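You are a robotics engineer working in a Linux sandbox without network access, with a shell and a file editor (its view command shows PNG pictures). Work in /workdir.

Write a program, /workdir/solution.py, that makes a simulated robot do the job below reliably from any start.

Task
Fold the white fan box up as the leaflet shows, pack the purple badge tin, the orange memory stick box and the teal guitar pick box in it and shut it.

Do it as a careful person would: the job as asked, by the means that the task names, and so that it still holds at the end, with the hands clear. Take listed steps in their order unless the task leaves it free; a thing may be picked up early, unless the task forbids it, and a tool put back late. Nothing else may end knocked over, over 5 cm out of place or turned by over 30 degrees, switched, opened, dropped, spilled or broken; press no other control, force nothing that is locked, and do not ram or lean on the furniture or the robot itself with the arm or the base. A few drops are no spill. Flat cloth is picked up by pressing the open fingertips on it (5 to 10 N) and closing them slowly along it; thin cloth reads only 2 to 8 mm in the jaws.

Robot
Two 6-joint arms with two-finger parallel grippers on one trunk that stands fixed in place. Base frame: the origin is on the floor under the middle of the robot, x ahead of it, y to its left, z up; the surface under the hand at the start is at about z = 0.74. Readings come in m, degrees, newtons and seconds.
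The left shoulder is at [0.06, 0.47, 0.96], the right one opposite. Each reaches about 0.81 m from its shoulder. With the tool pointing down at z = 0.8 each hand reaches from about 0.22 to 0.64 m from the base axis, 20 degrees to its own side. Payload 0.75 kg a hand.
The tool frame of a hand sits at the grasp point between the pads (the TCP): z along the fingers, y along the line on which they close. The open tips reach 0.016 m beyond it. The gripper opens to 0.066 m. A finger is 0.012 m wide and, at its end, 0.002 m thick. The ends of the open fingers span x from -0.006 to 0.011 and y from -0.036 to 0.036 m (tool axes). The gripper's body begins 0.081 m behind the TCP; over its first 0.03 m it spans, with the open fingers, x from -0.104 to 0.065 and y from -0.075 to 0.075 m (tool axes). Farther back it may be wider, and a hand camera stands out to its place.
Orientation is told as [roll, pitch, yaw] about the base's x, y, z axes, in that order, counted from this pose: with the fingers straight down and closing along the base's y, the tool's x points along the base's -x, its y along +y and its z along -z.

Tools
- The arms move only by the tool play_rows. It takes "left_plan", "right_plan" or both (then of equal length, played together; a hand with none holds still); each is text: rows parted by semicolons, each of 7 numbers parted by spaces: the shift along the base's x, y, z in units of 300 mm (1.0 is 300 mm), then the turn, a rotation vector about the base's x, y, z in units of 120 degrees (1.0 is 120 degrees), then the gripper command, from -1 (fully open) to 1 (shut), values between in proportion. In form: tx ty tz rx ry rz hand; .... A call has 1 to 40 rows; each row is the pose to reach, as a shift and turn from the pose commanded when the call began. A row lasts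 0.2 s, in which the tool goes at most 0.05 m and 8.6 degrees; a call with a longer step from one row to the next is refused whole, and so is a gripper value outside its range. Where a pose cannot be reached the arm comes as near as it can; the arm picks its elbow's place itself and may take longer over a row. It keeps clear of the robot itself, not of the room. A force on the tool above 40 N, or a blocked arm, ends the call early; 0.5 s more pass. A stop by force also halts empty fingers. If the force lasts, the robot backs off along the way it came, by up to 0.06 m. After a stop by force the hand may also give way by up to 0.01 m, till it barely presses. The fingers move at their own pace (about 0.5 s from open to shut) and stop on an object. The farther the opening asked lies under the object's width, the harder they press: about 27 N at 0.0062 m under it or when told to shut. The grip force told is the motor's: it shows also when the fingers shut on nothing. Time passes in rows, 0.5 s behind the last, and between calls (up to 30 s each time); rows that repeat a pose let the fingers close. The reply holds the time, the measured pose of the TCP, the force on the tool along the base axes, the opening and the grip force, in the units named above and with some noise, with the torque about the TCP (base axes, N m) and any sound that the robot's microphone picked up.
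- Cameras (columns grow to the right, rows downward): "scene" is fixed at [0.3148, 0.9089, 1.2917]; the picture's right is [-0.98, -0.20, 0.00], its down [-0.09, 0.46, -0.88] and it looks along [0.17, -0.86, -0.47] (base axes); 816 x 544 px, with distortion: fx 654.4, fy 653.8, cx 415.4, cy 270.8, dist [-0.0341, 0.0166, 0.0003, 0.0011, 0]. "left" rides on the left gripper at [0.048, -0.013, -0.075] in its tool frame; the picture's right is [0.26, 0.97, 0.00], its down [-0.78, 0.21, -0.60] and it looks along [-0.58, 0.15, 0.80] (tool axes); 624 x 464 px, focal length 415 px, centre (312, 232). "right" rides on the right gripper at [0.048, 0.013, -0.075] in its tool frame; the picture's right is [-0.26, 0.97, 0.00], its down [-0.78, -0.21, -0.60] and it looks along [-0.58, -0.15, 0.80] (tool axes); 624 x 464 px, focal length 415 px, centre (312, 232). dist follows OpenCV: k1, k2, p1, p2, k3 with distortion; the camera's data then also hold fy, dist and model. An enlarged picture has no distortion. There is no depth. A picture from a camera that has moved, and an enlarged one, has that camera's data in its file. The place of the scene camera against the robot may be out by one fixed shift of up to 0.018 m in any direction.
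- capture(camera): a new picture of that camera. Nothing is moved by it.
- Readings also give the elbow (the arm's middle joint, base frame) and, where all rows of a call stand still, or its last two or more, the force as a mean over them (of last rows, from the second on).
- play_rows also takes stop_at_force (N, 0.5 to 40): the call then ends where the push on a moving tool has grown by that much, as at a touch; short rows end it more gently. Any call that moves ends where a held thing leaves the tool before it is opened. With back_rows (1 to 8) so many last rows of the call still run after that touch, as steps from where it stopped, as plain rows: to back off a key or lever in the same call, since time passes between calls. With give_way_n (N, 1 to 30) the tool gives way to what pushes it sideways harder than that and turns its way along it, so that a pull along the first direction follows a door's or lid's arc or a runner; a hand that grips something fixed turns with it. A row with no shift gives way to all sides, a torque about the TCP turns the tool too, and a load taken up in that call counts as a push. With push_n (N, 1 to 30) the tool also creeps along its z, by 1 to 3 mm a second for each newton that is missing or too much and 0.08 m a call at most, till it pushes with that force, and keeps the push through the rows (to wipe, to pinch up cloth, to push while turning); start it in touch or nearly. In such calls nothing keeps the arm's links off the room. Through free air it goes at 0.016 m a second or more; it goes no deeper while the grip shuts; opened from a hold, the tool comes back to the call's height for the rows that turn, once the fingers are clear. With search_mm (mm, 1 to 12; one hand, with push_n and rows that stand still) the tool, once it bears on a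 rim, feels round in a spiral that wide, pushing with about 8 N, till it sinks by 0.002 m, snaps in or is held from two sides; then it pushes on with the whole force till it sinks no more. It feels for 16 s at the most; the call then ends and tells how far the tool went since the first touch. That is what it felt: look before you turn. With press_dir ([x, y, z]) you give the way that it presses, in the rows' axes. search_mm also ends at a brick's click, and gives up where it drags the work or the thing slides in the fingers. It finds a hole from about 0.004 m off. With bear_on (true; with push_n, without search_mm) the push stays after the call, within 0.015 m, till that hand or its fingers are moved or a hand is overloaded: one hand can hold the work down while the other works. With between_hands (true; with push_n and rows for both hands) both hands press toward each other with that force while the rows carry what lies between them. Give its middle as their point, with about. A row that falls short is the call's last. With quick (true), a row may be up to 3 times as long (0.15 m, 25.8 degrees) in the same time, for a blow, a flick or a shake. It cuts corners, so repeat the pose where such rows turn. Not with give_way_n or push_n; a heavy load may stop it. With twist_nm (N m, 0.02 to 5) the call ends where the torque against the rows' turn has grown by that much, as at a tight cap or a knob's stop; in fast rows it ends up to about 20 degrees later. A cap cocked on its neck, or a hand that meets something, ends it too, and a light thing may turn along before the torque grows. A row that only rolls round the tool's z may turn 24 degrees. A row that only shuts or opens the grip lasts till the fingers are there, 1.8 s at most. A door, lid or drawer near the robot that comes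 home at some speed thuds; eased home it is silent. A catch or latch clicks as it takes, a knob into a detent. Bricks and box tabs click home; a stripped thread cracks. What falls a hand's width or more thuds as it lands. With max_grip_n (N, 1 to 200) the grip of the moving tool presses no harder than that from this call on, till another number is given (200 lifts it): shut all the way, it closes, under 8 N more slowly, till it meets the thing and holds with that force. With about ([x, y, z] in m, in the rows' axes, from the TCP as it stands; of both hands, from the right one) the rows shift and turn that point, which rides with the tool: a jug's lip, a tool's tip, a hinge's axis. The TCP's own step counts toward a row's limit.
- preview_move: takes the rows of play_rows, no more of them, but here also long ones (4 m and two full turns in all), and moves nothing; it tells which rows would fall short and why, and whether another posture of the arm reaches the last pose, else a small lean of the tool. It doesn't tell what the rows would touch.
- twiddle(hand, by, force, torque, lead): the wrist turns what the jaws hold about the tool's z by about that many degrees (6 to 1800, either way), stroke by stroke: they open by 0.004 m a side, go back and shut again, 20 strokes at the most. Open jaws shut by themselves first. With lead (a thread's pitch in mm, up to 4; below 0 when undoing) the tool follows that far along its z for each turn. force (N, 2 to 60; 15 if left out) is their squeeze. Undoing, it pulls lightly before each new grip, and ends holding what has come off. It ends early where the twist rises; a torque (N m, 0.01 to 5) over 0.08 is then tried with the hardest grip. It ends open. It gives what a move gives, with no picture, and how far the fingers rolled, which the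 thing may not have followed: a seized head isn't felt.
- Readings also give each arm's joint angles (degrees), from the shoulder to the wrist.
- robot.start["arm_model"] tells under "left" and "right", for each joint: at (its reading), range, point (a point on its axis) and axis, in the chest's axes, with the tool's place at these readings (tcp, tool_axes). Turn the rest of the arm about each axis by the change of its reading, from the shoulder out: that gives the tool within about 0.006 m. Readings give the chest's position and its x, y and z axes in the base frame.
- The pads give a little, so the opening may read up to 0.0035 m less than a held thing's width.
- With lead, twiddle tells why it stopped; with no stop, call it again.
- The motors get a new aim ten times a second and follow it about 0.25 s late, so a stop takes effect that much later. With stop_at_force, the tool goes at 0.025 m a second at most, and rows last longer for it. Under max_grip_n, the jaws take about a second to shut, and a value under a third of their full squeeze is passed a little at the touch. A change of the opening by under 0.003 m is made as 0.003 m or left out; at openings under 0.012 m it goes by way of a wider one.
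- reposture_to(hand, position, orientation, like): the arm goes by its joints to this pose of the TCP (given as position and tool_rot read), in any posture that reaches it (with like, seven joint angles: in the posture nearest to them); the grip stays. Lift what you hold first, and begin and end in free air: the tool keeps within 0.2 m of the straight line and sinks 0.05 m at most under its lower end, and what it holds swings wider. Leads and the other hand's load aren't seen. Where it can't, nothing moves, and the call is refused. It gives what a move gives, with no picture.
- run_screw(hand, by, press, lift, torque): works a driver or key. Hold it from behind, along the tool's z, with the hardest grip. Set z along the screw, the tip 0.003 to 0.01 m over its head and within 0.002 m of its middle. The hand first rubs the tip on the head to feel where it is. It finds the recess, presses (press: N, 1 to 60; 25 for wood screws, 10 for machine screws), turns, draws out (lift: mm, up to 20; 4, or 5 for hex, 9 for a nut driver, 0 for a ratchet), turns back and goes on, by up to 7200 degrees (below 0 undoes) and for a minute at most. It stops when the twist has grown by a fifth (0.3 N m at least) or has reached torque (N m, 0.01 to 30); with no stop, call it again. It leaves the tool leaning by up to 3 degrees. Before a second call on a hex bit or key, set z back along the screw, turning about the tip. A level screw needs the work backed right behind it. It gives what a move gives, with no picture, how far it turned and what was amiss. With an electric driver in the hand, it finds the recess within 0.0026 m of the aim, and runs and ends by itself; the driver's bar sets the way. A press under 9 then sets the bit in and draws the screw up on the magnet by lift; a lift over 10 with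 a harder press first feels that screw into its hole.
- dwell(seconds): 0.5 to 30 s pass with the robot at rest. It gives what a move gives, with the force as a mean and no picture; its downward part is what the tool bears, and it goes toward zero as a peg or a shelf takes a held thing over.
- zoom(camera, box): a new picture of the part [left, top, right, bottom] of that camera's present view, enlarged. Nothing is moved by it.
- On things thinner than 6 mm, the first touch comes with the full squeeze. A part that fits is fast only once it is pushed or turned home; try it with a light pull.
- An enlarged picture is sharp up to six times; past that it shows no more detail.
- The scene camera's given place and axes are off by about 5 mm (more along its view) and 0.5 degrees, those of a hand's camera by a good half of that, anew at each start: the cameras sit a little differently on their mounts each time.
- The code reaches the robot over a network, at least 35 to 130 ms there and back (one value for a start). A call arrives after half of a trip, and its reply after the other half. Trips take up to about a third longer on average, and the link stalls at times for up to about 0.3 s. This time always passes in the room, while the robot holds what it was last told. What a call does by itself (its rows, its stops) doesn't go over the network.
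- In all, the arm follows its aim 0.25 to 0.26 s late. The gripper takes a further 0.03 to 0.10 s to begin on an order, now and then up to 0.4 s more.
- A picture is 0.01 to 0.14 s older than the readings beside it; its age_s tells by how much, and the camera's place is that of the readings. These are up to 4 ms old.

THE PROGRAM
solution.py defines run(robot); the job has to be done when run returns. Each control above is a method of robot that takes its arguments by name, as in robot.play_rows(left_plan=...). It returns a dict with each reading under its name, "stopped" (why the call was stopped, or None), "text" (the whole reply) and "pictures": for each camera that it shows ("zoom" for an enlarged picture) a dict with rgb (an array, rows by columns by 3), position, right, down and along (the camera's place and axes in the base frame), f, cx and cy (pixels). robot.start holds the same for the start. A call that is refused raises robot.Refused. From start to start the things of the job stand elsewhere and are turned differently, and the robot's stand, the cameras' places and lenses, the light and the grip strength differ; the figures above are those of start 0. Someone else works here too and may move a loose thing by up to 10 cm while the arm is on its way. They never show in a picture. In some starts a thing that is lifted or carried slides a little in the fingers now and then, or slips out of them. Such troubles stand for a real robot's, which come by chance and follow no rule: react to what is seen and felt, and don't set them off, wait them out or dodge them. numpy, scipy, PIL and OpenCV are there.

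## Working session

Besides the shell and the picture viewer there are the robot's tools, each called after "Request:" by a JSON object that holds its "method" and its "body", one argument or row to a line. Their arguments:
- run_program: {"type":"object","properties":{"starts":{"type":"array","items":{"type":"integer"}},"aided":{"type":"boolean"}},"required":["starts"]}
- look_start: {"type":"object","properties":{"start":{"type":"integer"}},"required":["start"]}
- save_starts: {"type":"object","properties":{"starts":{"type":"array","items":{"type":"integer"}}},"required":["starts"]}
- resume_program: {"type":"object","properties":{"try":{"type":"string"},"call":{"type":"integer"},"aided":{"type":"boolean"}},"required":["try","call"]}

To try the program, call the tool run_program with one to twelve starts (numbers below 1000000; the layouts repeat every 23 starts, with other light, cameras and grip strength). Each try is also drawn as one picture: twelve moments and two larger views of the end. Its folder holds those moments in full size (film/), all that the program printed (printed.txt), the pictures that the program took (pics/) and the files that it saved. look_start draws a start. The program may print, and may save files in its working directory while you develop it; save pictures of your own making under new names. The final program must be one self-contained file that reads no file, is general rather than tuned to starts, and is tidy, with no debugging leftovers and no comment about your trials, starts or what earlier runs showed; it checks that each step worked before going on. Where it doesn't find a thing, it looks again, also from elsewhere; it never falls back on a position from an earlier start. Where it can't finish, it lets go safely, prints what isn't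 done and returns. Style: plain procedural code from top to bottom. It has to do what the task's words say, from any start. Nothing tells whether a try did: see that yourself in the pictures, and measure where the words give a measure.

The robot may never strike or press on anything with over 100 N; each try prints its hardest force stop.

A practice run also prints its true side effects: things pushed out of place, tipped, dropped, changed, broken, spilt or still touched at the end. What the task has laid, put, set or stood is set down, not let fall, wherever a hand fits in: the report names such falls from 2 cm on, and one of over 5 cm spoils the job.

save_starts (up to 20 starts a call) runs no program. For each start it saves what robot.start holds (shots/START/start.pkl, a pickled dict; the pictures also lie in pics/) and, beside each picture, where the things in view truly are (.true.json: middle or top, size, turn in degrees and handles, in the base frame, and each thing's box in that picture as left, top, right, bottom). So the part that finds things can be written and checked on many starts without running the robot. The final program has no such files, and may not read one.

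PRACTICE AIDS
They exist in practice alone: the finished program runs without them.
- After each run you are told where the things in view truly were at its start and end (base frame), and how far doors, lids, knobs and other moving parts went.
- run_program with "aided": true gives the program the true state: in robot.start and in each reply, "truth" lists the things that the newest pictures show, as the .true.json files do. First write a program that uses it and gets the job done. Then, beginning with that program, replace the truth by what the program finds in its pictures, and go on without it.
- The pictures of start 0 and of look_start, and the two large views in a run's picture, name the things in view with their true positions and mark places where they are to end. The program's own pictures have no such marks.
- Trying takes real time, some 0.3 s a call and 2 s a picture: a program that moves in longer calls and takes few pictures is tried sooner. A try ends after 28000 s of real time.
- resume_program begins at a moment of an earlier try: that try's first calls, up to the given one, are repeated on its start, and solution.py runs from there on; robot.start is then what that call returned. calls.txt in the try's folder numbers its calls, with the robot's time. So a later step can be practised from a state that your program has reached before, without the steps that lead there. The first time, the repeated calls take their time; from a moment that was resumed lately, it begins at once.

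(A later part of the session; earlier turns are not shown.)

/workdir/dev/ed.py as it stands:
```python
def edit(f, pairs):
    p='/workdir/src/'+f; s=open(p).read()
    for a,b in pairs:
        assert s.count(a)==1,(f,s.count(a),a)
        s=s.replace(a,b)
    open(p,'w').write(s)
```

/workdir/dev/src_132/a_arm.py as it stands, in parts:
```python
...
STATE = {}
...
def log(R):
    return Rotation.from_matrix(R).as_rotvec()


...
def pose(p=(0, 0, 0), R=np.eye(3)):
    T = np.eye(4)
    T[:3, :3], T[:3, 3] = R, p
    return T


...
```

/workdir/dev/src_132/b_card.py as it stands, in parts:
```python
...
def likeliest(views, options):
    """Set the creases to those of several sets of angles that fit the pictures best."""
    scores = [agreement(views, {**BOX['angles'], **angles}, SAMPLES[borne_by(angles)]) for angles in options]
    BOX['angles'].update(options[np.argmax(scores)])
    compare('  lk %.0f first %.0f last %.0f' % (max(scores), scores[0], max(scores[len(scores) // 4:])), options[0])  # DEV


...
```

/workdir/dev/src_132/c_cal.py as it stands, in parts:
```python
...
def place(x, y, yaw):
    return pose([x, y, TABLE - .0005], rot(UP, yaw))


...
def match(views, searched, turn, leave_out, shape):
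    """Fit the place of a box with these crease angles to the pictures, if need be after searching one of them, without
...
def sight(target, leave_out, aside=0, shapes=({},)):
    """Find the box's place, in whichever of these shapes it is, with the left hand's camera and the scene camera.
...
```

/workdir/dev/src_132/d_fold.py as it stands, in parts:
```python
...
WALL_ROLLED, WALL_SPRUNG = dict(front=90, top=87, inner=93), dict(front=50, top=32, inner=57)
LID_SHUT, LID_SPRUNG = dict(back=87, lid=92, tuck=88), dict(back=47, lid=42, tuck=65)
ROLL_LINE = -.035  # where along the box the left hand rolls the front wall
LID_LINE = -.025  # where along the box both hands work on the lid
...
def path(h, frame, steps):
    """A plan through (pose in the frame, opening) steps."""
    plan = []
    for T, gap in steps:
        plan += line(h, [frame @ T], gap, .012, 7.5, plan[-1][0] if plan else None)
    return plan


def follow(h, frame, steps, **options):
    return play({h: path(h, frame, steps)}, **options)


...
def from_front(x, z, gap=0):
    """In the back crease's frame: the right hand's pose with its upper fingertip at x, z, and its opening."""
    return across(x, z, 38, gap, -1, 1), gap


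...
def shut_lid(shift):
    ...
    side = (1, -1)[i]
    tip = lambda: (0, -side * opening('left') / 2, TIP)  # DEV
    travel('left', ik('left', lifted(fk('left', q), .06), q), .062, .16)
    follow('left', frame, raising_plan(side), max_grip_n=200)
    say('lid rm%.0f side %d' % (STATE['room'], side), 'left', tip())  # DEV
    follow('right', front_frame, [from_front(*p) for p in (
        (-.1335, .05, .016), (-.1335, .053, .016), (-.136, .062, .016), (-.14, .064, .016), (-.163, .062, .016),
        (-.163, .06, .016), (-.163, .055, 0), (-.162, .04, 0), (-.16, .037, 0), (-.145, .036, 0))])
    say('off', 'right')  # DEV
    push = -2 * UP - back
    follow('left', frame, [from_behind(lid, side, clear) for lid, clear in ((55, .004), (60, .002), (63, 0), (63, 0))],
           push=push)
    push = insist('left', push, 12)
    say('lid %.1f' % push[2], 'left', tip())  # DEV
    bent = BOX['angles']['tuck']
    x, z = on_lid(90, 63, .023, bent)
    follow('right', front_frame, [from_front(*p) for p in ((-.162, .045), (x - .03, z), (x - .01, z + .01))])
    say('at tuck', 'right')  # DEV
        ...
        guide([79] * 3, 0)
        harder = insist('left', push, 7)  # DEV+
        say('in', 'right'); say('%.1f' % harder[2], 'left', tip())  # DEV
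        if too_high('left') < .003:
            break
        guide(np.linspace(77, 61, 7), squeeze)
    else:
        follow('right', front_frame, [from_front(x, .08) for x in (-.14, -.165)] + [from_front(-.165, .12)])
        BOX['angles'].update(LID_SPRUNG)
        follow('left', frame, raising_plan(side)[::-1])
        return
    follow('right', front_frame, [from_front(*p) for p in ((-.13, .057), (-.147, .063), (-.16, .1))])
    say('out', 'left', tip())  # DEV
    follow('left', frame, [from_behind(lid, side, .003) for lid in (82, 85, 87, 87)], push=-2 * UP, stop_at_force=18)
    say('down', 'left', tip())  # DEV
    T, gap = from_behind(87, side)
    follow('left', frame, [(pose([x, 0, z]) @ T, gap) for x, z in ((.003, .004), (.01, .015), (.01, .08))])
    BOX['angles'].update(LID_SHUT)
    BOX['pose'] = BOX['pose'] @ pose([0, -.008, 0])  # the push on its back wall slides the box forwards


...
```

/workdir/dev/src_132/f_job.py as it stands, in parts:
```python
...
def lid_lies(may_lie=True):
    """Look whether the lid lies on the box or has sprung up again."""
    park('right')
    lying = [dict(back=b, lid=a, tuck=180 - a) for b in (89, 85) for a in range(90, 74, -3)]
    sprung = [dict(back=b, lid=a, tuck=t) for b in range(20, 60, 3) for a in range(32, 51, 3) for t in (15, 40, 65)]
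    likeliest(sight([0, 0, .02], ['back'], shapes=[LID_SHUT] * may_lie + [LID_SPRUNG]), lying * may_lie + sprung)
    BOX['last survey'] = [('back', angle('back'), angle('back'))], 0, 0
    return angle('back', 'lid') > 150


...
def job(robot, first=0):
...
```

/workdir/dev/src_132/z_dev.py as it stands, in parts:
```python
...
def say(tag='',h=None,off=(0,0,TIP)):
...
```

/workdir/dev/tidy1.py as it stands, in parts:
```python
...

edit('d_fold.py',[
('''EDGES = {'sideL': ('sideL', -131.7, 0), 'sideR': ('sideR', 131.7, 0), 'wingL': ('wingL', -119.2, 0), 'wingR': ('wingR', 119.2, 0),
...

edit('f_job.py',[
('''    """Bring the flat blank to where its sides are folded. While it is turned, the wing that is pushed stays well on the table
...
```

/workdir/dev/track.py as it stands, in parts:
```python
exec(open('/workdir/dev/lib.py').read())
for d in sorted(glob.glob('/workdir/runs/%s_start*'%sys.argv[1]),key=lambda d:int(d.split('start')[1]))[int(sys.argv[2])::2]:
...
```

Request:
{"method": "run_program", "body": {
  "starts": [121,98,144,167],
  "aided": true
}}

```text
start 121: the program ran to its end; ended at 1404 s after 780 calls; force stops 2, the hardest at 40 N; side effects: none; picture: runs/134_start121/film.png
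truly, at the start (base frame, m): white fan box middle [0.448, 0.164, 0.741], turned -35.0 degrees; purple badge tin middle [0.392, -0.211, 0.758], turned -60.0 degrees; white fan box inside top [0.449, 0.166, 0.743], turned -35.0 degrees; orange memory stick box middle [0.472, -0.206, 0.757], turned -79.0 degrees; teal guitar pick box middle [0.542, -0.168, 0.757], turned -63.0 degrees; white fan box left side middle [0.358, 0.227, 0.741], turned to 0.0 degrees (shut 90.0, open 0.0); white fan box left front ear middle [0.304, 0.149, 0.741], turned to -0.0 degrees (shut 90.0, open 0.0); white fan box front wall middle [0.395, 0.089, 0.741], turned to -0.0 degrees (shut 90.0, open 0.0); white fan box wall top middle [0.381, 0.068, 0.741], turned to -0.0 degrees (shut 90.0, open 0.0); white fan box inner wall middle [0.366, 0.047, 0.741], turned to 0.0 degrees (shut 90.0, open 0.0); white fan box left back ear middle [0.41, 0.301, 0.741], turned to 0.0 degrees (shut 90.0, open 0.0); white fan box back wall middle [0.5, 0.24, 0.741], turned to -0.0 degrees (shut 90.0, open 0.0); white fan box right side middle [0.537, 0.102, 0.741], turned to 0.0 degrees (shut 90.0, open 0.0); white fan box right front ear middle [0.484, 0.025, 0.741], turned to -0.0 degrees (shut 90.0, open 0.0); white fan box right back ear middle [0.589, 0.177, 0.741], turned to 0.0 degrees (shut 90.0, open 0.0); white fan box left lid wing middle [0.469, 0.37, 0.741], turned to 0.0 degrees (shut 90.0, open 0.0)
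truly, at the end (base frame, m): white fan box middle [0.381, 0.18, 0.741], turned -17.0 degrees; white fan box inside top [0.382, 0.181, 0.743], turned -17.0 degrees; white fan box left lid wing middle [0.304, 0.208, 0.77], turned to 88.4 degrees (shut 90.0, open 0.0); white fan box left side middle [0.298, 0.205, 0.764], turned to 89.1 degrees (shut 90.0, open 0.0); white fan box back wall middle [0.402, 0.247, 0.764], turned to 87.2 degrees (shut 90.0, open 0.0); white fan box lid middle [0.383, 0.186, 0.786], turned to 92.8 degrees (shut 90.0, open 0.0); white fan box right back ear middle [0.459, 0.225, 0.764], turned to 89.4 degrees (shut 90.0, open 0.0); white fan box wall top middle [0.362, 0.116, 0.787], turned to 87.4 degrees (shut 90.0, open 0.0); white fan box lid flap middle [0.364, 0.124, 0.768], turned to 86.7 degrees (shut 90.0, open 0.0); white fan box inner wall middle [0.363, 0.12, 0.765], turned to 91.7 degrees (shut 90.0, open 0.0); white fan box front wall middle [0.361, 0.113, 0.764], turned to 89.3 degrees (shut 90.0, open 0.0); white fan box right lid wing middle [0.46, 0.16, 0.77], turned to 92.2 degrees (shut 90.0, open 0.0); white fan box right side middle [0.464, 0.154, 0.764], turned to 89.1 degrees (shut 90.0, open 0.0)
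truly, parts that move: white fan box left side turns from 90 (shut) to 0 (open) degrees: 0 at the start, 0 to 149.7 on the way, 89.1 at the end; white fan box left front ear turns from 90 (shut) to 0 (open) degrees: -0 at the start, -29.3 to 157.6 on the way, 89.6 at the end; white fan box front wall turns from 90 (shut) to 0 (open) degrees: -0 at the start, -0.1 to 90.7 on the way, 89.3 at the end; white fan box wall top turns from 90 (shut) to 0 (open) degrees: -0 at the start, -0 to 89.6 on the way, 87.4 at the end; white fan box inner wall turns from 90 (shut) to 0 (open) degrees: 0 at the start, 0 to 114.8 on the way, 91.7 at the end; white fan box left back ear turns from 90 (shut) to 0 (open) degrees: 0 at the start, -29.5 to 154.4 on the way, 89.4 at the end; white fan box back wall turns from 90 (shut) to 0 (open) degrees: -0 at the start, -2.2 to 90.6 on the way, 87.2 at the end; white fan box right side turns from 90 (shut) to 0 (open) degrees: 0 at the start, 0 to 150.7 on the way, 89.1 at the end
The box is folded, packed and shut.

start 98: the program ran to its end; ended at 1532 s after 787 calls; force stops 0; side effects: none; picture: runs/134_start98/film.png
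truly, at the start (base frame, m): white fan box middle [0.448, 0.164, 0.741], turned -35.0 degrees; purple badge tin middle [0.392, -0.211, 0.758], turned -60.0 degrees; white fan box inside top [0.449, 0.166, 0.743], turned -35.0 degrees; orange memory stick box middle [0.472, -0.206, 0.757], turned -79.0 degrees; teal guitar pick box middle [0.542, -0.168, 0.757], turned -63.0 degrees; brown goods board middle [0.469, -0.197, 0.744], turned -72.0 degrees; white fan box left front ear middle [0.304, 0.149, 0.741], turned to -0.0 degrees (shut 90.0, open 0.0); white fan box left side middle [0.358, 0.227, 0.741], turned to 0.0 degrees (shut 90.0, open 0.0); white fan box front wall middle [0.395, 0.089, 0.741], turned to -0.0 degrees (shut 90.0, open 0.0); white fan box wall top middle [0.381, 0.068, 0.741], turned to -0.0 degrees (shut 90.0, open 0.0); white fan box inner wall middle [0.366, 0.047, 0.741], turned to 0.0 degrees (shut 90.0, open 0.0); white fan box left back ear middle [0.41, 0.301, 0.741], turned to 0.0 degrees (shut 90.0, open 0.0); white fan box back wall middle [0.5, 0.24, 0.741], turned to -0.0 degrees (shut 90.0, open 0.0); white fan box right front ear middle [0.484, 0.025, 0.741], turned to -0.0 degrees (shut 90.0, open 0.0); white fan box right side middle [0.537, 0.102, 0.741], turned to 0.0 degrees (shut 90.0, open 0.0); yellow kids t-shirt middle [0.733, -0.336, 0.772], its own corners (two of the hem, then the upper outer ends) [[0.654, -0.34, 0.741], [0.726, -0.332, 0.741], [0.782, -0.434, 0.741], [0.678, -0.259, 0.741]], the middle of its top edge [0.817, -0.358, 0.745], 20% lying open
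truly, at the end (base frame, m): white fan box middle [0.366, 0.155, 0.741], turned -17.0 degrees; white fan box inside top [0.366, 0.157, 0.743], turned -17.0 degrees; white fan box back wall middle [0.386, 0.222, 0.764], turned to 87.2 degrees (shut 90.0, open 0.0); white fan box left lid wing middle [0.288, 0.183, 0.769], turned to 88.7 degrees (shut 90.0, open 0.0); white fan box lid middle [0.368, 0.162, 0.786], turned to 92.9 degrees (shut 90.0, open 0.0); white fan box left side middle [0.283, 0.18, 0.764], turned to 89.2 degrees (shut 90.0, open 0.0); white fan box wall top middle [0.347, 0.092, 0.787], turned to 88.0 degrees (shut 90.0, open 0.0); white fan box left front ear middle [0.291, 0.109, 0.764], turned to 89.6 degrees (shut 90.0, open 0.0); white fan box lid flap middle [0.349, 0.1, 0.768], turned to 86.6 degrees (shut 90.0, open 0.0); white fan box right lid wing middle [0.445, 0.136, 0.769], turned to 93.3 degrees (shut 90.0, open 0.0); white fan box inner wall middle [0.348, 0.096, 0.765], turned to 91.1 degrees (shut 90.0, open 0.0); white fan box front wall middle [0.346, 0.089, 0.764], turned to 89.3 degrees (shut 90.0, open 0.0); white fan box right side middle [0.449, 0.13, 0.764], turned to 89.2 degrees (shut 90.0, open 0.0)
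truly, parts that move: white fan box left front ear turns from 90 (shut) to 0 (open) degrees: -0 at the start, -28.7 to 158 on the way, 89.6 at the end; white fan box left side turns from 90 (shut) to 0 (open) degrees: 0 at the start, 0 to 149.5 on the way, 89.2 at the end; white fan box front wall turns from 90 (shut) to 0 (open) degrees: -0 at the start, -0.1 to 90.6 on the way, 89.3 at the end; white fan box wall top turns from 90 (shut) to 0 (open) degrees: -0 at the start, -0 to 90.5 on the way, 88 at the end; white fan box inner wall turns from 90 (shut) to 0 (open) degrees: 0 at the start, 0 to 114.4 on the way, 91.1 at the end; white fan box left back ear turns from 90 (shut) to 0 (open) degrees: 0 at the start, -28.9 to 155 on the way, 89.3 at the end; white fan box back wall turns from 90 (shut) to 0 (open) degrees: -0 at the start, -0.9 to 90.6 on the way, 87.2 at the end; white fan box right front ear turns from 90 (shut) to 0 (open) degrees: -0 at the start, -29.5 to 160 on the way, 89.6 at the end
The box is folded, packed and shut.

start 144: the program ran to its end; ended at 1476 s after 800 calls; force stops 3, the hardest at 40 N; side effects: none; picture: runs/134_start144/film.png
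truly, at the start (base frame, m): white fan box middle [0.448, 0.164, 0.741], turned -35.0 degrees; purple badge tin middle [0.392, -0.211, 0.758], turned -60.0 degrees; white fan box inside top [0.449, 0.166, 0.743], turned -35.0 degrees; orange memory stick box middle [0.472, -0.206, 0.757], turned -79.0 degrees; teal guitar pick box middle [0.542, -0.168, 0.757], turned -63.0 degrees; white fan box left front ear middle [0.304, 0.149, 0.741], turned to -0.0 degrees (shut 90.0, open 0.0); white fan box inner wall middle [0.366, 0.047, 0.741], turned to 0.0 degrees (shut 90.0, open 0.0); white fan box wall top middle [0.381, 0.068, 0.741], turned to -0.0 degrees (shut 90.0, open 0.0); white fan box front wall middle [0.395, 0.089, 0.741], turned to -0.0 degrees (shut 90.0, open 0.0); white fan box left side middle [0.358, 0.227, 0.741], turned to 0.0 degrees (shut 90.0, open 0.0); brown goods board middle [0.469, -0.197, 0.744], turned -72.0 degrees; white fan box right front ear middle [0.484, 0.025, 0.741], turned to -0.0 degrees (shut 90.0, open 0.0); white fan box left back ear middle [0.41, 0.301, 0.741], turned to 0.0 degrees (shut 90.0, open 0.0); white fan box right side middle [0.537, 0.102, 0.741], turned to 0.0 degrees (shut 90.0, open 0.0); white fan box back wall middle [0.5, 0.24, 0.741], turned to -0.0 degrees (shut 90.0, open 0.0)
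truly, at the end (base frame, m): white fan box middle [0.381, 0.184, 0.741], turned -18.0 degrees; white fan box inside top [0.382, 0.186, 0.743], turned -18.0 degrees; white fan box left lid wing middle [0.305, 0.213, 0.769], turned to 91.7 degrees (shut 90.0, open 0.0); white fan box left side middle [0.299, 0.211, 0.764], turned to 89.3 degrees (shut 90.0, open 0.0); white fan box lid middle [0.384, 0.191, 0.786], turned to 93.2 degrees (shut 90.0, open 0.0); white fan box back wall middle [0.403, 0.251, 0.764], turned to 87.2 degrees (shut 90.0, open 0.0); white fan box right back ear middle [0.46, 0.229, 0.764], turned to 89.3 degrees (shut 90.0, open 0.0); white fan box wall top middle [0.361, 0.122, 0.787], turned to 89.0 degrees (shut 90.0, open 0.0); white fan box left front ear middle [0.306, 0.139, 0.764], turned to 89.6 degrees (shut 90.0, open 0.0); white fan box lid flap middle [0.364, 0.129, 0.768], turned to 84.9 degrees (shut 90.0, open 0.0); white fan box inner wall middle [0.362, 0.125, 0.764], turned to 91.6 degrees (shut 90.0, open 0.0); white fan box front wall middle [0.36, 0.118, 0.764], turned to 89.4 degrees (shut 90.0, open 0.0); white fan box right lid wing middle [0.461, 0.164, 0.769], turned to 89.6 degrees (shut 90.0, open 0.0); white fan box right side middle [0.464, 0.158, 0.764], turned to 89.2 degrees (shut 90.0, open 0.0)
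truly, parts that move: white fan box left front ear turns from 90 (shut) to 0 (open) degrees: -0 at the start, -27.8 to 156.9 on the way, 89.6 at the end; white fan box inner wall turns from 90 (shut) to 0 (open) degrees: 0 at the start, 0 to 119.7 on the way, 91.6 at the end; white fan box wall top turns from 90 (shut) to 0 (open) degrees: -0 at the start, -0 to 89.7 on the way, 89 at the end; white fan box front wall turns from 90 (shut) to 0 (open) degrees: -0 at the start, -0.1 to 90.6 on the way, 89.4 at the end; white fan box left side turns from 90 (shut) to 0 (open) degrees: 0 at the start, 0 to 149.3 on the way, 89.3 at the end; white fan box right front ear turns from 90 (shut) to 0 (open) degrees: -0 at the start, -26.9 to 158.5 on the way, 89.6 at the end; white fan box left back ear turns from 90 (shut) to 0 (open) degrees: 0 at the start, -28 to 156 on the way, 89.3 at the end; white fan box right side turns from 90 (shut) to 0 (open) degrees: 0 at the start, 0 to 148.7 on the way, 89.2 at the end
The box is folded, packed and shut.

start 167: the program ran to its end; ended at 1441 s after 771 calls; force stops 2, the hardest at 40 N; side effects: none; picture: runs/134_start167/film.png
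truly, at the start (base frame, m): white fan box middle [0.448, 0.164, 0.741], turned -35.0 degrees; purple badge tin middle [0.392, -0.211, 0.758], turned -60.0 degrees; white fan box inside top [0.449, 0.166, 0.743], turned -35.0 degrees; orange memory stick box middle [0.472, -0.206, 0.757], turned -79.0 degrees; teal guitar pick box middle [0.542, -0.168, 0.757], turned -63.0 degrees; brown goods board middle [0.469, -0.197, 0.744], turned -72.0 degrees; white fan box left front ear middle [0.304, 0.149, 0.741], turned to -0.0 degrees (shut 90.0, open 0.0); white fan box left side middle [0.358, 0.227, 0.741], turned to 0.0 degrees (shut 90.0, open 0.0); white fan box front wall middle [0.395, 0.089, 0.741], turned to -0.0 degrees (shut 90.0, open 0.0); white fan box wall top middle [0.381, 0.068, 0.741], turned to -0.0 degrees (shut 90.0, open 0.0); white fan box inner wall middle [0.366, 0.047, 0.741], turned to 0.0 degrees (shut 90.0, open 0.0); white fan box right front ear middle [0.484, 0.025, 0.741], turned to -0.0 degrees (shut 90.0, open 0.0); white fan box left back ear middle [0.41, 0.301, 0.741], turned to 0.0 degrees (shut 90.0, open 0.0); white fan box back wall middle [0.5, 0.24, 0.741], turned to -0.0 degrees (shut 90.0, open 0.0); white fan box right side middle [0.537, 0.102, 0.741], turned to 0.0 degrees (shut 90.0, open 0.0); white fan box right back ear middle [0.589, 0.177, 0.741], turned to 0.0 degrees (shut 90.0, open 0.0)
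truly, at the end (base frame, m): white fan box middle [0.38, 0.184, 0.741], turned -17.0 degrees; white fan box inside top [0.381, 0.185, 0.743], turned -17.0 degrees; white fan box left lid wing middle [0.304, 0.212, 0.77], turned to 90.6 degrees (shut 90.0, open 0.0); white fan box left side middle [0.297, 0.209, 0.764], turned to 89.2 degrees (shut 90.0, open 0.0); white fan box lid middle [0.383, 0.19, 0.786], turned to 92.8 degrees (shut 90.0, open 0.0); white fan box back wall middle [0.401, 0.251, 0.764], turned to 87.2 degrees (shut 90.0, open 0.0); white fan box wall top middle [0.361, 0.12, 0.787], turned to 87.3 degrees (shut 90.0, open 0.0); white fan box lid flap middle [0.363, 0.128, 0.768], turned to 86.6 degrees (shut 90.0, open 0.0); white fan box inner wall middle [0.362, 0.124, 0.765], turned to 91.8 degrees (shut 90.0, open 0.0); white fan box front wall middle [0.36, 0.117, 0.764], turned to 89.3 degrees (shut 90.0, open 0.0); white fan box right lid wing middle [0.459, 0.164, 0.77], turned to 94.7 degrees (shut 90.0, open 0.0); white fan box right side middle [0.463, 0.158, 0.764], turned to 89.2 degrees (shut 90.0, open 0.0)
truly, parts that move: white fan box left front ear turns from 90 (shut) to 0 (open) degrees: -0 at the start, -28.7 to 157.1 on the way, 89.6 at the end; white fan box left side turns from 90 (shut) to 0 (open) degrees: 0 at the start, 0 to 149.5 on the way, 89.2 at the end; white fan box front wall turns from 90 (shut) to 0 (open) degrees: -0 at the start, -0.1 to 91.1 on the way, 89.3 at the end; white fan box wall top turns from 90 (shut) to 0 (open) degrees: -0 at the start, -0 to 89.4 on the way, 87.3 at the end; white fan box inner wall turns from 90 (shut) to 0 (open) degrees: 0 at the start, 0 to 119.9 on the way, 91.8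 at the end; white fan box right front ear turns from 90 (shut) to 0 (open) degrees: -0 at the start, -38.5 to 161.1 on the way, 89.6 at the end; white fan box left back ear turns from 90 (shut) to 0 (open) degrees: 0 at the start, -28.9 to 154.7 on the way, 89.3 at the end; white fan box back wall turns from 90 (shut) to 0 (open) degrees: -0 at the start, -2.8 to 90.6 on the way, 87.2 at the end
The box is folded, packed and shut.
```

```bash
cd /workdir; ls -d runs/134*; for s in 121 98 144 167; do echo "=== $s"; head -1 runs/134_start$s/log.txt; sed -n '/== fold_wings/,$p' runs/134_start$s/log.txt | grep -v '^r0\|^  mt' | sed -n '/== fold_tuck/,$p' | cut -c1-170; done
```

```text
runs/134_start121
runs/134_start144
runs/134_start167
runs/134_start98
=== 121
ledge 0 0.9500000000000002
== fold_tuck t1272 box 383 184 -18 tk=60
SAVED t8 call 731
  lk 194 first -15 last 194 B=24 Lid=5 |pe 3 0 -0.7 TRUE Lid=0(5)
SAVED sL call 747
lid rm17 side 1 t1321 B=91 Lid=44 @[-3 -0] | tip [-20 36 82] err [2 7 -1] F [7 2 -4] gap 61/0N
off t1324 B=90 Lid=41 @[-4 -7] | tip [-26 -79 32] err [-1 -3 -4] F [-2 -9 4] gap 0/23N
lid -2.0 t1325 B=91 Lid=58 @[-4 -7] | tip [-24 24 71] err [-1 2 -2] F [0 2 4] gap 62/0N
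at tuck t1328 B=91 Lid=58 @[-4 -7] | tip [-25 -78 101] err [1 -3 -3] F [-1 -9 0] gap 0/23N
turned t1330 B=88 Lid=62 tk=116 @[-4 -7] | tip [-24 -52 80] err [2 -2 -2] F [-1 -15 2] gap 0/23N
sq t1334 B=91 Lid=72 tk=124 @[-4 -9] | tip [-23 16 62] err [-0 2 3] F [-3 7 6] gap 61/0N
in t1340 B=90 Lid=72 tk=122 @[-2 -9] | tip [-23 -58 56] err [2 -1 1] F [1 4 0] gap 0/23N
-8.5 t1340 B=90 Lid=72 tk=122 @[-2 -9] | tip [-21 16 61] err [1 1 3] F [-2 2 8] gap 62/0N
out t1342 B=90 Lid=74 tk=96 @[-2 -9] | tip [-21 16 61] err [2 2 2] F [-0 2 6] gap 62/0N
down t1344 B=90 Lid=89 tk=90 @[-5 -9] | tip [-24 14 49] err [-1 2 -2] F [-5 3 3] gap 62/0N
pressed -55 rm25 t1374 Lid=93 tk=87 @[-5 -0] | tip [-2 -48 49] err [-3 2 1] F [-5 2 19] gap 66/0N
== shut t1378 box 381 180 -17 beL=89 beR=89 B=87 Lid=93 tk=87
SAVED t9 call 774
The box is folded, packed and shut.
SAVED state call 780
=== 98
ledge 0 0.9700000000000002
== fold_tuck t1272 box 377 172 -18 tk=60
SAVED t8 call 694
steady rm12 z47.1 sh[-1 -3] t1297 @[-2 3] | tip [-27 -72 44] err [0 -1 -0] F [-1 3 8] gap 9/3N
  lk 227 first -48 last 227 B=24 Lid=5 |pe 3 0 -0.8 TRUE F=89(96) Lid=0(5)
SAVED sL call 714
lid rm18 side 1 t1338 B=91 Lid=42 @[-4 -0] | tip [-21 37 82] err [2 8 -0] F [6 3 -3] gap 62/0N
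off t1341 B=91 Lid=41 @[-4 -6] | tip [-29 -81 31] err [-1 -2 -5] F [-1 -9 3] gap 0/26N
lid -2.0 t1342 B=91 Lid=57 @[-4 -6] | tip [-22 23 73] err [0 2 -0] F [2 1 6] gap 62/0N
at tuck t1345 B=90 Lid=57 @[-4 -6] | tip [-29 -81 100] err [-1 -2 -4] F [-1 -10 2] gap 0/26N
turned t1347 B=90 Lid=58 tk=108 @[-4 -6] | tip [-29 -55 78] err [-1 -2 -5] F [-3 -14 2] gap 0/26N
sq t1351 B=91 Lid=69 tk=118 @[-5 -11] | tip [-22 13 64] err [0 -2 5] F [-3 4 7] gap 62/0N
in t1355 B=90 Lid=71 tk=114 @[-4 -12] | tip [-29 -62 52] err [-2 -0 -4] F [1 9 0] gap 0/25N
-7.5 t1355 B=90 Lid=71 tk=114 @[-4 -12] | tip [-21 13 63] err [1 -1 5] F [-2 1 8] gap 62/1N
sq t1361 B=90 Lid=69 tk=126 @[-7 -17] | tip [-24 9 65] err [-2 -6 6] F [-8 7 9] gap 62/0N
in t1365 B=87 Lid=72 tk=121 @[-5 -17] | tip [-30 -60 54] err [-2 1 -1] F [1 7 -6] gap 0/26N
-8.0 t1365 B=87 Lid=72 tk=121 @[-5 -17] | tip [-22 10 64] err [1 -4 5] F [-1 1 9] gap 62/1N
sq t1371 B=85 Lid=75 tk=128 @[-6 -15] | tip [-23 13 64] err [-1 -1 5] F [-5 13 10] gap 61/0N
in t1375 B=85 Lid=76 tk=119 @[-5 -14] | tip [-29 -59 58] err [-1 2 2] F [-0 3 -1] gap 0/26N
-7.5 t1375 B=85 Lid=76 tk=119 @[-5 -14] | tip [-22 13 63] err [1 -1 4] F [-2 1 7] gap 62/1N
SAVED sL call 758
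lid rm25 side 1 t1459 B=87 Lid=56 tk=80 @[7 4] | tip [-22 30 82] err [0 1 -0] F [-1 1 -5] gap 62/0N
off t1462 B=87 Lid=56 tk=80 @[8 5] | tip [-29 -78 32] err [-1 -2 -4] F [-1 -7 3] gap 0/25N
lid -2.0 t1464 B=90 Lid=64 tk=80 @[8 3] | tip [-24 23 70] err [-2 2 -2] F [-1 1 4] gap 62/1N
at tuck t1466 B=90 Lid=64 tk=80 @[8 3] | tip [-29 -76 98] err [-1 -2 -4] F [-2 -9 2] gap 0/25N
turned t1468 B=90 Lid=65 tk=102 @[8 3] | tip [-28 -51 80] err [-1 -1 -3] F [-1 -11 2] gap 0/24N
sq t1472 B=91 Lid=77 tk=118 @[8 -1] | tip [-25 13 60] err [-2 -1 1] F [-2 5 3] gap 62/0N
in t1474 B=89 Lid=79 tk=111 @[8 -1] | tip [-29 -56 56] err [-1 2 1] F [2 6 -1] gap 0/24N
-2.0 t1474 B=89 Lid=79 tk=111 @[8 -1] | tip [-24 14 59] err [-2 -1 1] F [-2 2 -1] gap 62/0N
out t1476 B=89 Lid=79 tk=95 @[8 -1] | tip [-24 14 60] err [-1 -1 1] F [-3 1 -1] gap 62/0N
down t1478 B=87 Lid=91 tk=88 @[8 -1] | tip [-24 14 50] err [-1 2 -1] F [-4 1 3] gap 62/1N
pressed -55 rm25 t1506 Lid=93 tk=87 @[-4 4] | tip [-2 -48 49] err [-3 1 1] F [-2 2 19] gap 66/0N
== shut t1511 box 366 155 -17 beL=89 beR=89 B=87 Lid=93 tk=87
SAVED t9 call 781
The box is folded, packed and shut.
SAVED state call 787
=== 144
ledge 0 0.9400000000000002
== fold_tuck t1328 box 382 184 -17 tk=63
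SAVED t8 call 749
  lk 157 first -4 last 157 B=27 Lid=2 |pe 5 1 -0.1
SAVED sL call 767
lid rm18 side 1 t1388 B=91 Lid=46 @[-5 -2] | tip [-20 34 81] err [3 5 -1] F [7 3 -2] gap 62/0N
off t1391 B=91 Lid=45 @[-6 -5] | tip [-28 -79 32] err [-1 -2 -4] F [-2 -10 2] gap 0/25N
lid -2.0 t1393 B=91 Lid=61 @[-6 -5] | tip [-22 23 71] err [1 1 -2] F [1 2 4] gap 62/0N
at tuck t1395 B=91 Lid=61 @[-6 -5] | tip [-27 -78 100] err [-0 -2 -3] F [-1 -9 1] gap 0/25N
turned t1397 B=84 Lid=71 tk=99 @[-6 -3] | tip [-26 -53 80] err [1 -2 -3] F [-1 -14 2] gap 0/25N
sq t1401 B=88 Lid=80 tk=112 @[-6 -3] | tip [-23 14 59] err [-0 -1 1] F [-3 5 3] gap 61/0N
in t1403 B=86 Lid=82 tk=102 @[-6 -3] | tip [-28 -58 55] err [-1 1 -0] F [1 7 0] gap 0/25N
-2.0 t1403 B=86 Lid=82 tk=102 @[-6 -3] | tip [-22 14 59] err [0 -0 0] F [-1 2 -1] gap 62/0N
out t1405 B=86 Lid=82 tk=92 @[-6 -3] | tip [-22 14 60] err [1 -0 1] F [-1 2 -0] gap 62/0N
down t1407 B=87 Lid=92 tk=88 @[-6 -3] | tip [-23 12 49] err [-0 0 -2] F [-4 1 3] gap 62/0N
ENDED stopped in row 11 (left hand): the force on the tool changed by as muc
pressed -55 rm25 t1443 tk=85 @[-5 -1] | tip [-3 -48 49] err [0 0 0] F [-0 1 2] gap 66/1N
== shut t1451 box 381 184 -18 beL=89 beR=89 T=89 B=87 Lid=93 tk=85
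SAVED t9 call 794
The box is folded, packed and shut.
SAVED state call 800
=== 167
ledge 0 0.9700000000000002
== fold_tuck t1299 box 381 186 -18 tk=59
SAVED t8 call 722
  lk 190 first -30 last 190 B=27 Lid=2 |pe 4 -0 -0.6
SAVED sL call 738
lid rm17 side 1 t1357 B=91 Lid=44 @[-4 0] | tip [-22 35 83] err [1 7 0] F [7 3 -2] gap 62/0N
off t1360 B=90 Lid=42 @[-4 -5] | tip [-26 -80 31] err [-0 -3 -5] F [-2 -10 2] gap 0/16N
lid -2.0 t1362 B=91 Lid=58 @[-4 -5] | tip [-23 22 73] err [-0 1 -0] F [1 1 5] gap 62/1N
at tuck t1364 B=90 Lid=58 @[-4 -5] | tip [-26 -79 100] err [-0 -3 -4] F [-2 -10 1] gap 0/15N
turned t1367 B=89 Lid=61 tk=113 @[-4 -5] | tip [-25 -52 80] err [1 -2 -3] F [-1 -14 2] gap 0/16N
sq t1370 B=91 Lid=74 tk=122 @[-5 -6] | tip [-23 14 61] err [-1 -1 2] F [-1 5 3] gap 62/0N
in t1377 B=89 Lid=76 tk=116 @[-4 -6] | tip [-26 -58 55] err [0 -0 -1] F [1 5 -4] gap 0/16N
-6.5 t1377 B=89 Lid=76 tk=116 @[-4 -6] | tip [-23 14 61] err [-0 0 2] F [1 2 5] gap 62/0N
out t1379 B=88 Lid=78 tk=94 @[-4 -6] | tip [-22 15 60] err [1 0 2] F [-0 1 3] gap 62/0N
down t1381 B=87 Lid=92 tk=87 @[-5 -6] | tip [-24 13 49] err [-1 1 -3] F [-7 2 2] gap 62/0N
pressed -55 rm25 t1412 @[-5 1] | tip [-2 -47 49] err [-4 2 1] F [-3 3 20] gap 66/0N
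== shut t1416 box 380 184 -17 beL=89 beR=89 B=87 Lid=93 tk=87
SAVED t9 call 765
The box is folded, packed and shut.
SAVED state call 771
```

```bash
cd /workdir; python3 - <<'E'
import glob,re,os
for f in sorted(glob.glob('runs/1[1-3]*/log.txt')):
    s=open(f).read()
    if '\nsq ' not in s: continue
    out=[f.split('/')[1]]
    for l in s.split('\n'):
        m=re.match(r'(lid rm|off|turned|sq|in|down) ?.*?t\d+ (.*?) ?@\[(.*?)\].*?err \[(.*?)\]',l)
        if m and m.group(1) in('lid rm','off','turned','in'): out.append('%s %s @%s'%(m.group(1)[:4],re.sub(r'B=\d+ ','',m.group(2)).replace('Lid','L'),m.group(3).split()[1])+(' e'+m.group(4).split()[1] if m.group(1)=='lid rm' else ''))
        m=re.match(r'(-\d+\.\d) t.*err \[(.*?)\]',l)
        if m: out.append('P%s z%s'%(m.group(1),m.group(2).split()[2]))
    print(' | '.join(out)[:230])
E
```

```text
114_start42 | lid  L=43 @1 e8 | off L=38 @-7 | turn L=60 tk=120 @-7 | in L=73 tk=124 @-9 | P-8.6 z3 | in L=79 tk=116 @-9 | P-7.2 z2
115_start45 | lid  L=44 @-1 e8 | off L=43 @-6 | turn L=65 tk=113 @-7 | in L=76 tk=114 @-7 | P-7.9 z2
116_start54 | P-6.4 z2
116_start55 | P-8.6 z2
116_start56 | P-2.0 z-0
116_start57 | P-8.3 z3
116_start58 | P-6.6 z1
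116_start59 | P-7.5 z2
116_start60 | P-9.0 z3 | P-8.3 z2
116_start62 | P-6.6 z2
116_start63 | P-5.5 z1
116_start64 | P-2.0 z-0
116_start67 | P-6.0 z2
119_start504 | P-7.3 z2
119_start518 | P-6.1 z2
119_start520 | P-6.5 z2
119_start521 | P-6.1 z1
119_start524 | P-7.3 z2
119_start525 | P-2.0 z0
119_start528 | P-6.3 z1
119_start530 | P-5.4 z1
119_start532 | P-2.0 z-0
125_start504 | lid  L=44 @-3 e8 | off L=40 @-11 | turn L=64 tk=122 @-10 | in L=74 tk=121 @-10 | P-8.4 z2
126_start504 | lid  L=43 @-4 e9 | off L=42 @-10 | turn L=65 tk=121 @-10 | in L=76 tk=120 @-10 | P-7.3 z2
128_start106 | lid  L=46 @-1 e6 | off L=45 @-4 | turn L=62 tk=113 @-5 | in L=75 tk=117 @-7 | P-6.1 z2
134_start121 | lid  L=44 @-0 e7 | off L=41 @-7 | turn L=62 tk=116 @-7 | in L=72 tk=122 @-9 | P-8.5 z3
134_start144 | lid  L=46 @-2 e5 | off L=45 @-5 | turn L=71 tk=99 @-3 | in L=82 tk=102 @-3 | P-2.0 z0
134_start167 | lid  L=44 @0 e7 | off L=42 @-5 | turn L=61 tk=113 @-5 | in L=76 tk=116 @-6 | P-6.5 z2
134_start98 | lid  L=42 @-0 e8 | off L=41 @-6 | turn L=58 tk=108 @-6 | in L=71 tk=114 @-12 | P-7.5 z5 | in L=72 tk=121 @-17 | P-8.0 z5 | in L=76 tk=119 @-14 | P-7.5 z4 | lid  L=56 tk=80 @4 e1 | off L=56 tk=80 @5 | turn L=65 tk=102
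```

```bash
cd /workdir; sed -n 260,426p src/a_arm.py; sed -n '/== fold_tuck/,$p' runs/134_start98/log.txt | grep '^r0\|^  mt\|MOVED\|LOST' | cut -c1-250
```

```text
        print('ENDED', str(reply['stopped'])[:STATE.get('verb', 70)])  # DEV
    return not ended


def play(plans, push=(0, 0, 0), despite='held thing left', **options):
    """Take the hands through lists of (true joint angles, opening), making up for sag and friction. With push the
    commands lie so far beyond that the fingertips press with that force on what they touch. After the kind of stop
    named in despite, such as that for card which springs off the fingers, the plan is taken up again, four times at
    most. False if it ended early."""
    count = max(len(p) for p in plans.values())
    commands = {h: [(ARM[h]['sent'], ARM[h]['gap'])] * count for h in HANDS}
    for h, plan in plans.items():
        press = np.array(push.get(h, (0, 0, 0)) if isinstance(push, dict) else push, float)
        before, way = (ARM[h]['q'], ARM[h].get('way', 0)) if ARM[h]['push'].any() else (joints(h), np.zeros(6))
        commands[h] = []
        for i, (q, gap) in enumerate(plan + plan[-1:] * (count - len(plan))):
            if np.abs(q - before).max() > 1e-3:
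                way = np.clip((q - before) / .06, -1, 1)
            sag, friction = servo_error(h, q)
            T, J, _ = chain(h, q)
            load = ARM[h]['push'] + (press - ARM[h]['push']) * min((i + 1) / min(count, 3), 1)
            give = SOFTNESS * (J.T @ np.r_[load, np.cross(T[:3, 2] * TIP, load)])
            commands[h].append((fk(h, q - ARM[h]['offset'] + sag + way * friction + give), gap))
            before = q
        ARM[h].update(q=before, way=way, push=press)
    goal = {h: {k: ARM[h][k] for k in ('q', 'push')} for h in HANDS}
    at, moving, carry_on = 0, list(plans), 4
    while at < count:
        rows, steps = {h: [] for h in moving}, []
        for i in range(at, count):
            last = {h: rows[h][-1][0] if rows[h] else ARM[h]['sent'] for h in moving}
            n = max(int(max(np.divide(apart(last[h], commands[h][i][0]), (.05, 8.6))) / .97) + 1 for h in moving)
            if len(steps) + n > 40:
                break
            steps += [i] * n
            for h in moving:
                rows[h] += [(between(last[h], commands[h][i][0], (k + 1) / n), commands[h][i][1]) for k in range(n)]
        if send(rows, **options):
            at = steps[-1] + 1
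        elif carry_on and re.search(despite, STATE['reply']['stopped'] or ''):
            row = re.search(r'row (\d+)', STATE['reply']['stopped'])
            at, carry_on = steps[min(max(int(row[1]) - 2, 0), len(steps) - 1)] if row else steps[-1], carry_on - 1
            moving = [h for h in HANDS if h in plans or goal[h]['push'].any()]
        else:
            return False
    for h in moving:
        ARM[h].update(goal[h])
    return True


def line(h, poses, gap=None, step=.03, turn=6.5, start=None):
    """A plan along straight lines through these tool poses."""
    q = ARM[h]['q'] if start is None else start
    A, plan = fk(h, q), []
    for B in poses:
        n = int(max(np.divide(apart(A, B), (step, turn))) + .999) or 1
        for i in range(n):
            q = ik(h, between(A, B, (i + 1) / n), q)
            if joint_room(h, q) < -4:
                raise Stuck('the %s arm does not reach' % h)
            plan.append((q, ARM[h]['gap'] if gap is None else gap))
        A = B
    return plan


def swing(h, goal, gap=None, start=None):
    """A plan straight through joint space."""
    q = ARM[h]['q'] if start is None else start
    way = [fk(h, q + (goal - q) * t) for t in np.linspace(0, 1, 9)]
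    n = int(8 * max(max(np.divide(apart(A, B), (.04, 8))) for A, B in zip(way, way[1:]))) + 1
    return [(q + (goal - q) * (i + 1) / n, ARM[h]['gap'] if gap is None else gap) for i in range(n)]


def move(h, poses, gap=None, step=.03, turn=6.5, **options):
    return play({h: line(h, poses, gap, step, turn)}, **options)


def grip(h, gap, **options):
    return send({h: [(ARM[h]['sent'], gap)]}, **options)


def settle(h, tolerance=.0007, tries=3):
    """Nudge the command until the hand is where it is meant to be."""
    for _ in range(tries):
        off = ARM[h]['q'] - joints(h)
        if np.linalg.norm(apply(aim(h), TIP * UP) - apply(tool(h), TIP * UP)) < tolerance and np.abs(off).max() < .6:
            return
        sag, friction = servo_error(h, ARM[h]['q'])
        rest = read_joints(h) + sag
        lead = ik(h, ARM[h]['sent'], rest) - rest
        way = np.sign(off) * (np.abs(off) > .04)
        lead = np.where(way == 0, lead, way * np.maximum(way * lead, .85 * friction) + off)
        send({h: [(fk(h, rest + lead), ARM[h]['gap'])]})


def resync(h):
    """Make the commanded pose known again by giving it outright, in free air."""
    T = felt_command(h)
    turn = Rotation.from_matrix(T[:3, :3] @ DOWN).as_euler('xyz', degrees=True)
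    STATE['reply'] = STATE['robot'].reposture_to(hand=h, position=T[:3, 3].tolist(), orientation=turn.tolist(),
                                                 like=STATE['reply'][h + '_joint angles'])
    ARM[h].update(sent=T, q=joints(h), lost=False)


def shoulder(h):
    return apply(ARM[h]['chest'], ARM[h]['point'][1])


def lowest(h, q):
    """Height of the hand's lowest part over the table."""
    return np.vstack(arm_bodies(h, q, ARM[h]['gap'])[:6])[:, 2].min() - TABLE


def off_bar(h, q):
    """How far the hand keeps from the robot's bar."""
    return np.linalg.norm(np.maximum(np.vstack(arm_bodies(h, q, OPEN)[:6])[:, ::2] - BAR, 0), axis=1).min()


def room_along(h, q, poses):
    """The least joint room on the way through these poses, less something for wide swings of the wrist."""
    try:
        way = np.array([q] + [p for p, _ in line(h, poses, step=.04, turn=10, start=q)])
    except Stuck:
        return -99.0
    return min(min(joint_room(h, p) for p in way), 25) - max(np.abs(np.diff(way, axis=0)).max(initial=0) - 20, 0)


def choose(h, options):
    """Of several lists of poses, the one that the arm follows best: its index and first joint angles."""
    rated = [(room_along(h, q, poses[1:]), -np.abs(q - ARM[h]['q']).max(), i, q)
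             for i, poses in enumerate(options) for q in postures(h, poses[0])]
    if not rated or max(r[0] for r in rated) < -3:
        raise Stuck('the %s arm does not reach' % h)
    STATE['room'] = max(rated, key=lambda r: r[0] + r[1] / 30)[0]  # DEV
    return max(rated, key=lambda r: r[0] + r[1] / 30)[2:]


def way_over(h, goal, clear):
    """Joint angles above the hand and above the goal, between which the hand stays this high over the table."""
    for extra in (0, .04, .08, .12, .16, .2):
        ends = [ik(h, lifted(fk(h, q), max(clear + extra - lowest(h, q), 0)), q) for q in (ARM[h]['q'], goal)]
        if ends[0] is not None and ends[1] is not None and min(
                lowest(h, ends[0] + (ends[1] - ends[0]) * t) for t in np.linspace(0, 1, 12)) > clear - .015:
            return ends
    raise Stuck('the %s arm finds no way' % h)


def travel(h, goal, gap=None, clear=.1):
    """Go to these joint angles over the top of the work, and check that the hand has arrived."""
    clear = max(clear, model_points(SAMPLES, BOX['angles'])[:, 2].max() + .025)
    for higher in (0, .02, .05):
        here, there = way_over(h, goal, clear + higher)
        plan = line(h, [fk(h, here)], step=.04) + swing(h, there, gap, here)
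        if ARM[h].get('lost'):
            if not play({h: plan}):
                continue
            resync(h)
            plan = []
        arrived = play({h: plan + line(h, [fk(h, goal)], gap, start=there)})
        LOG.append((h, ARM[h]['q'], joints(h), ARM[h]['way']))  # DEV
        if arrived and apart(tool(h), aim(h))[0] < .013:
            return
        print('NOT THERE', h, '%.0f' % (1000 * apart(tool(h), aim(h))[0]))  # DEV
        ARM[h]['lost'] = True
    raise Stuck('the %s arm is blocked' % h)


r0.61/2 steady rm12 z52.7 sh[-1 2] t1291 @[-3 2] | tip [-29 -63 51] err [-1 3 6] F [-1 2 19] gap 6/0N
r0.82/5 lifted rm20 gap 53 t1308 Lid=14 tk=53 @[-1 -2] | tip [42 89 185] err [-0 8 1] F [-5 6 2] gap 2/33N
  mt 0.68/2 0.68/3 0.24/151 sv 0.72 [118.] B=24 |pe 3 0 -0.8 TRUE F=89(96) Lid=0(6)
  mt 0.40/13 0.12/7 0.07/58 0.05/137 0.06/130 LOST
  mt 0.47/3 0.43/5 0.53/33 0.07/137 0.05/145  lk 55 first -14 last 55 B=50 Lid=44 tk=65 |pe -9 -5 -0.5 TRUE tk=80(65)
r0.10/2 MOVED
  mt 0.51/3 0.01/183 0.04/162 sv 0.45 [30.] B=51 |pe -7 -2 0.1 TRUE F=89(94) tk=80(65) beL=86(82)
r0.22/6 steady rm9 z48.3 sh[0 0] t1450 tk=80 @[8 3] | tip [-29 -67 46] err [-1 1 1] F [-1 -7 16] gap 8/2N
  mt 0.57/4 0.71/13 0.08/20 0.13/18 0.07/111  lk 47 first 17 last -27 B=89 Lid=84 tk=96 |pe 4 -4 -0.7 TRUE Lid=88(84) beL=89(82) tk=90(96) F=89(94) beR=89(84)
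  mt 0.61/1 0.60/1 0.15/13 0.58/3 0.09/84  lk 29 first 29 last -29 B=89 Lid=90 tk=90 |pe 4 -4 -0.6 TRUE Lid=93(90) beL=89(82) tk=87(90) F=89(94) beR=89(84)
```

```bash
cd /workdir; python3 - <<'E'
import sys; sys.path.insert(0,'/workdir/dev')
from ed import edit
edit('d_fold.py',[
("""    say('off', 'right')  # DEV
""","""    # Once let go, the box slides forwards under the left hand's push: push it back to its place.
    follow('right', front_frame, [from_front(-.1415, .036)] * 3, push=3 * back)
    say('off', 'right')  # DEV
"""),
("""LID_SHUT, LID_SPRUNG = dict(back=87, lid=92, tuck=88), dict(back=47, lid=42, tuck=65)
""","""LID_SHUT = dict(back=87, lid=92, tuck=88)
LID_SPRUNG = [dict(back=50, lid=44, tuck=80), dict(back=52, lid=51, tuck=80), dict(back=47, lid=42, tuck=65)]
"""),
("BOX['angles'].update(LID_SPRUNG)","BOX['angles'].update(LID_SPRUNG[0])"),
("pose([0, -.008, 0])","pose([0, -.003, 0])"),
])
edit('f_job.py',[
("""    sprung = [dict(back=b, lid=a, tuck=t) for b in range(20, 60, 3) for a in range(32, 51, 3) for t in (15, 40, 65)]
    likeliest(sight([0, 0, .02], ['back'], shapes=[LID_SHUT] * may_lie + [LID_SPRUNG]), lying * may_lie + sprung)
""","""    sprung = [dict(back=b, lid=a, tuck=t) for b in range(20, 60, 3) for a in range(32, 55, 3) for t in (15, 40, 65, 80)]
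    likeliest(sight([0, 0, .02], ['back'], shapes=[LID_SHUT] * may_lie + LID_SPRUNG), lying * may_lie + sprung)
"""),
])
E
cat > dev/m2.py <<'E'
def main(robot):
    STATE['tail']=30
    job(robot,8)
E
python3 dev/build.py dev/m2.py runs/134_start98/t8.pkl
```

```text
(no output)
```

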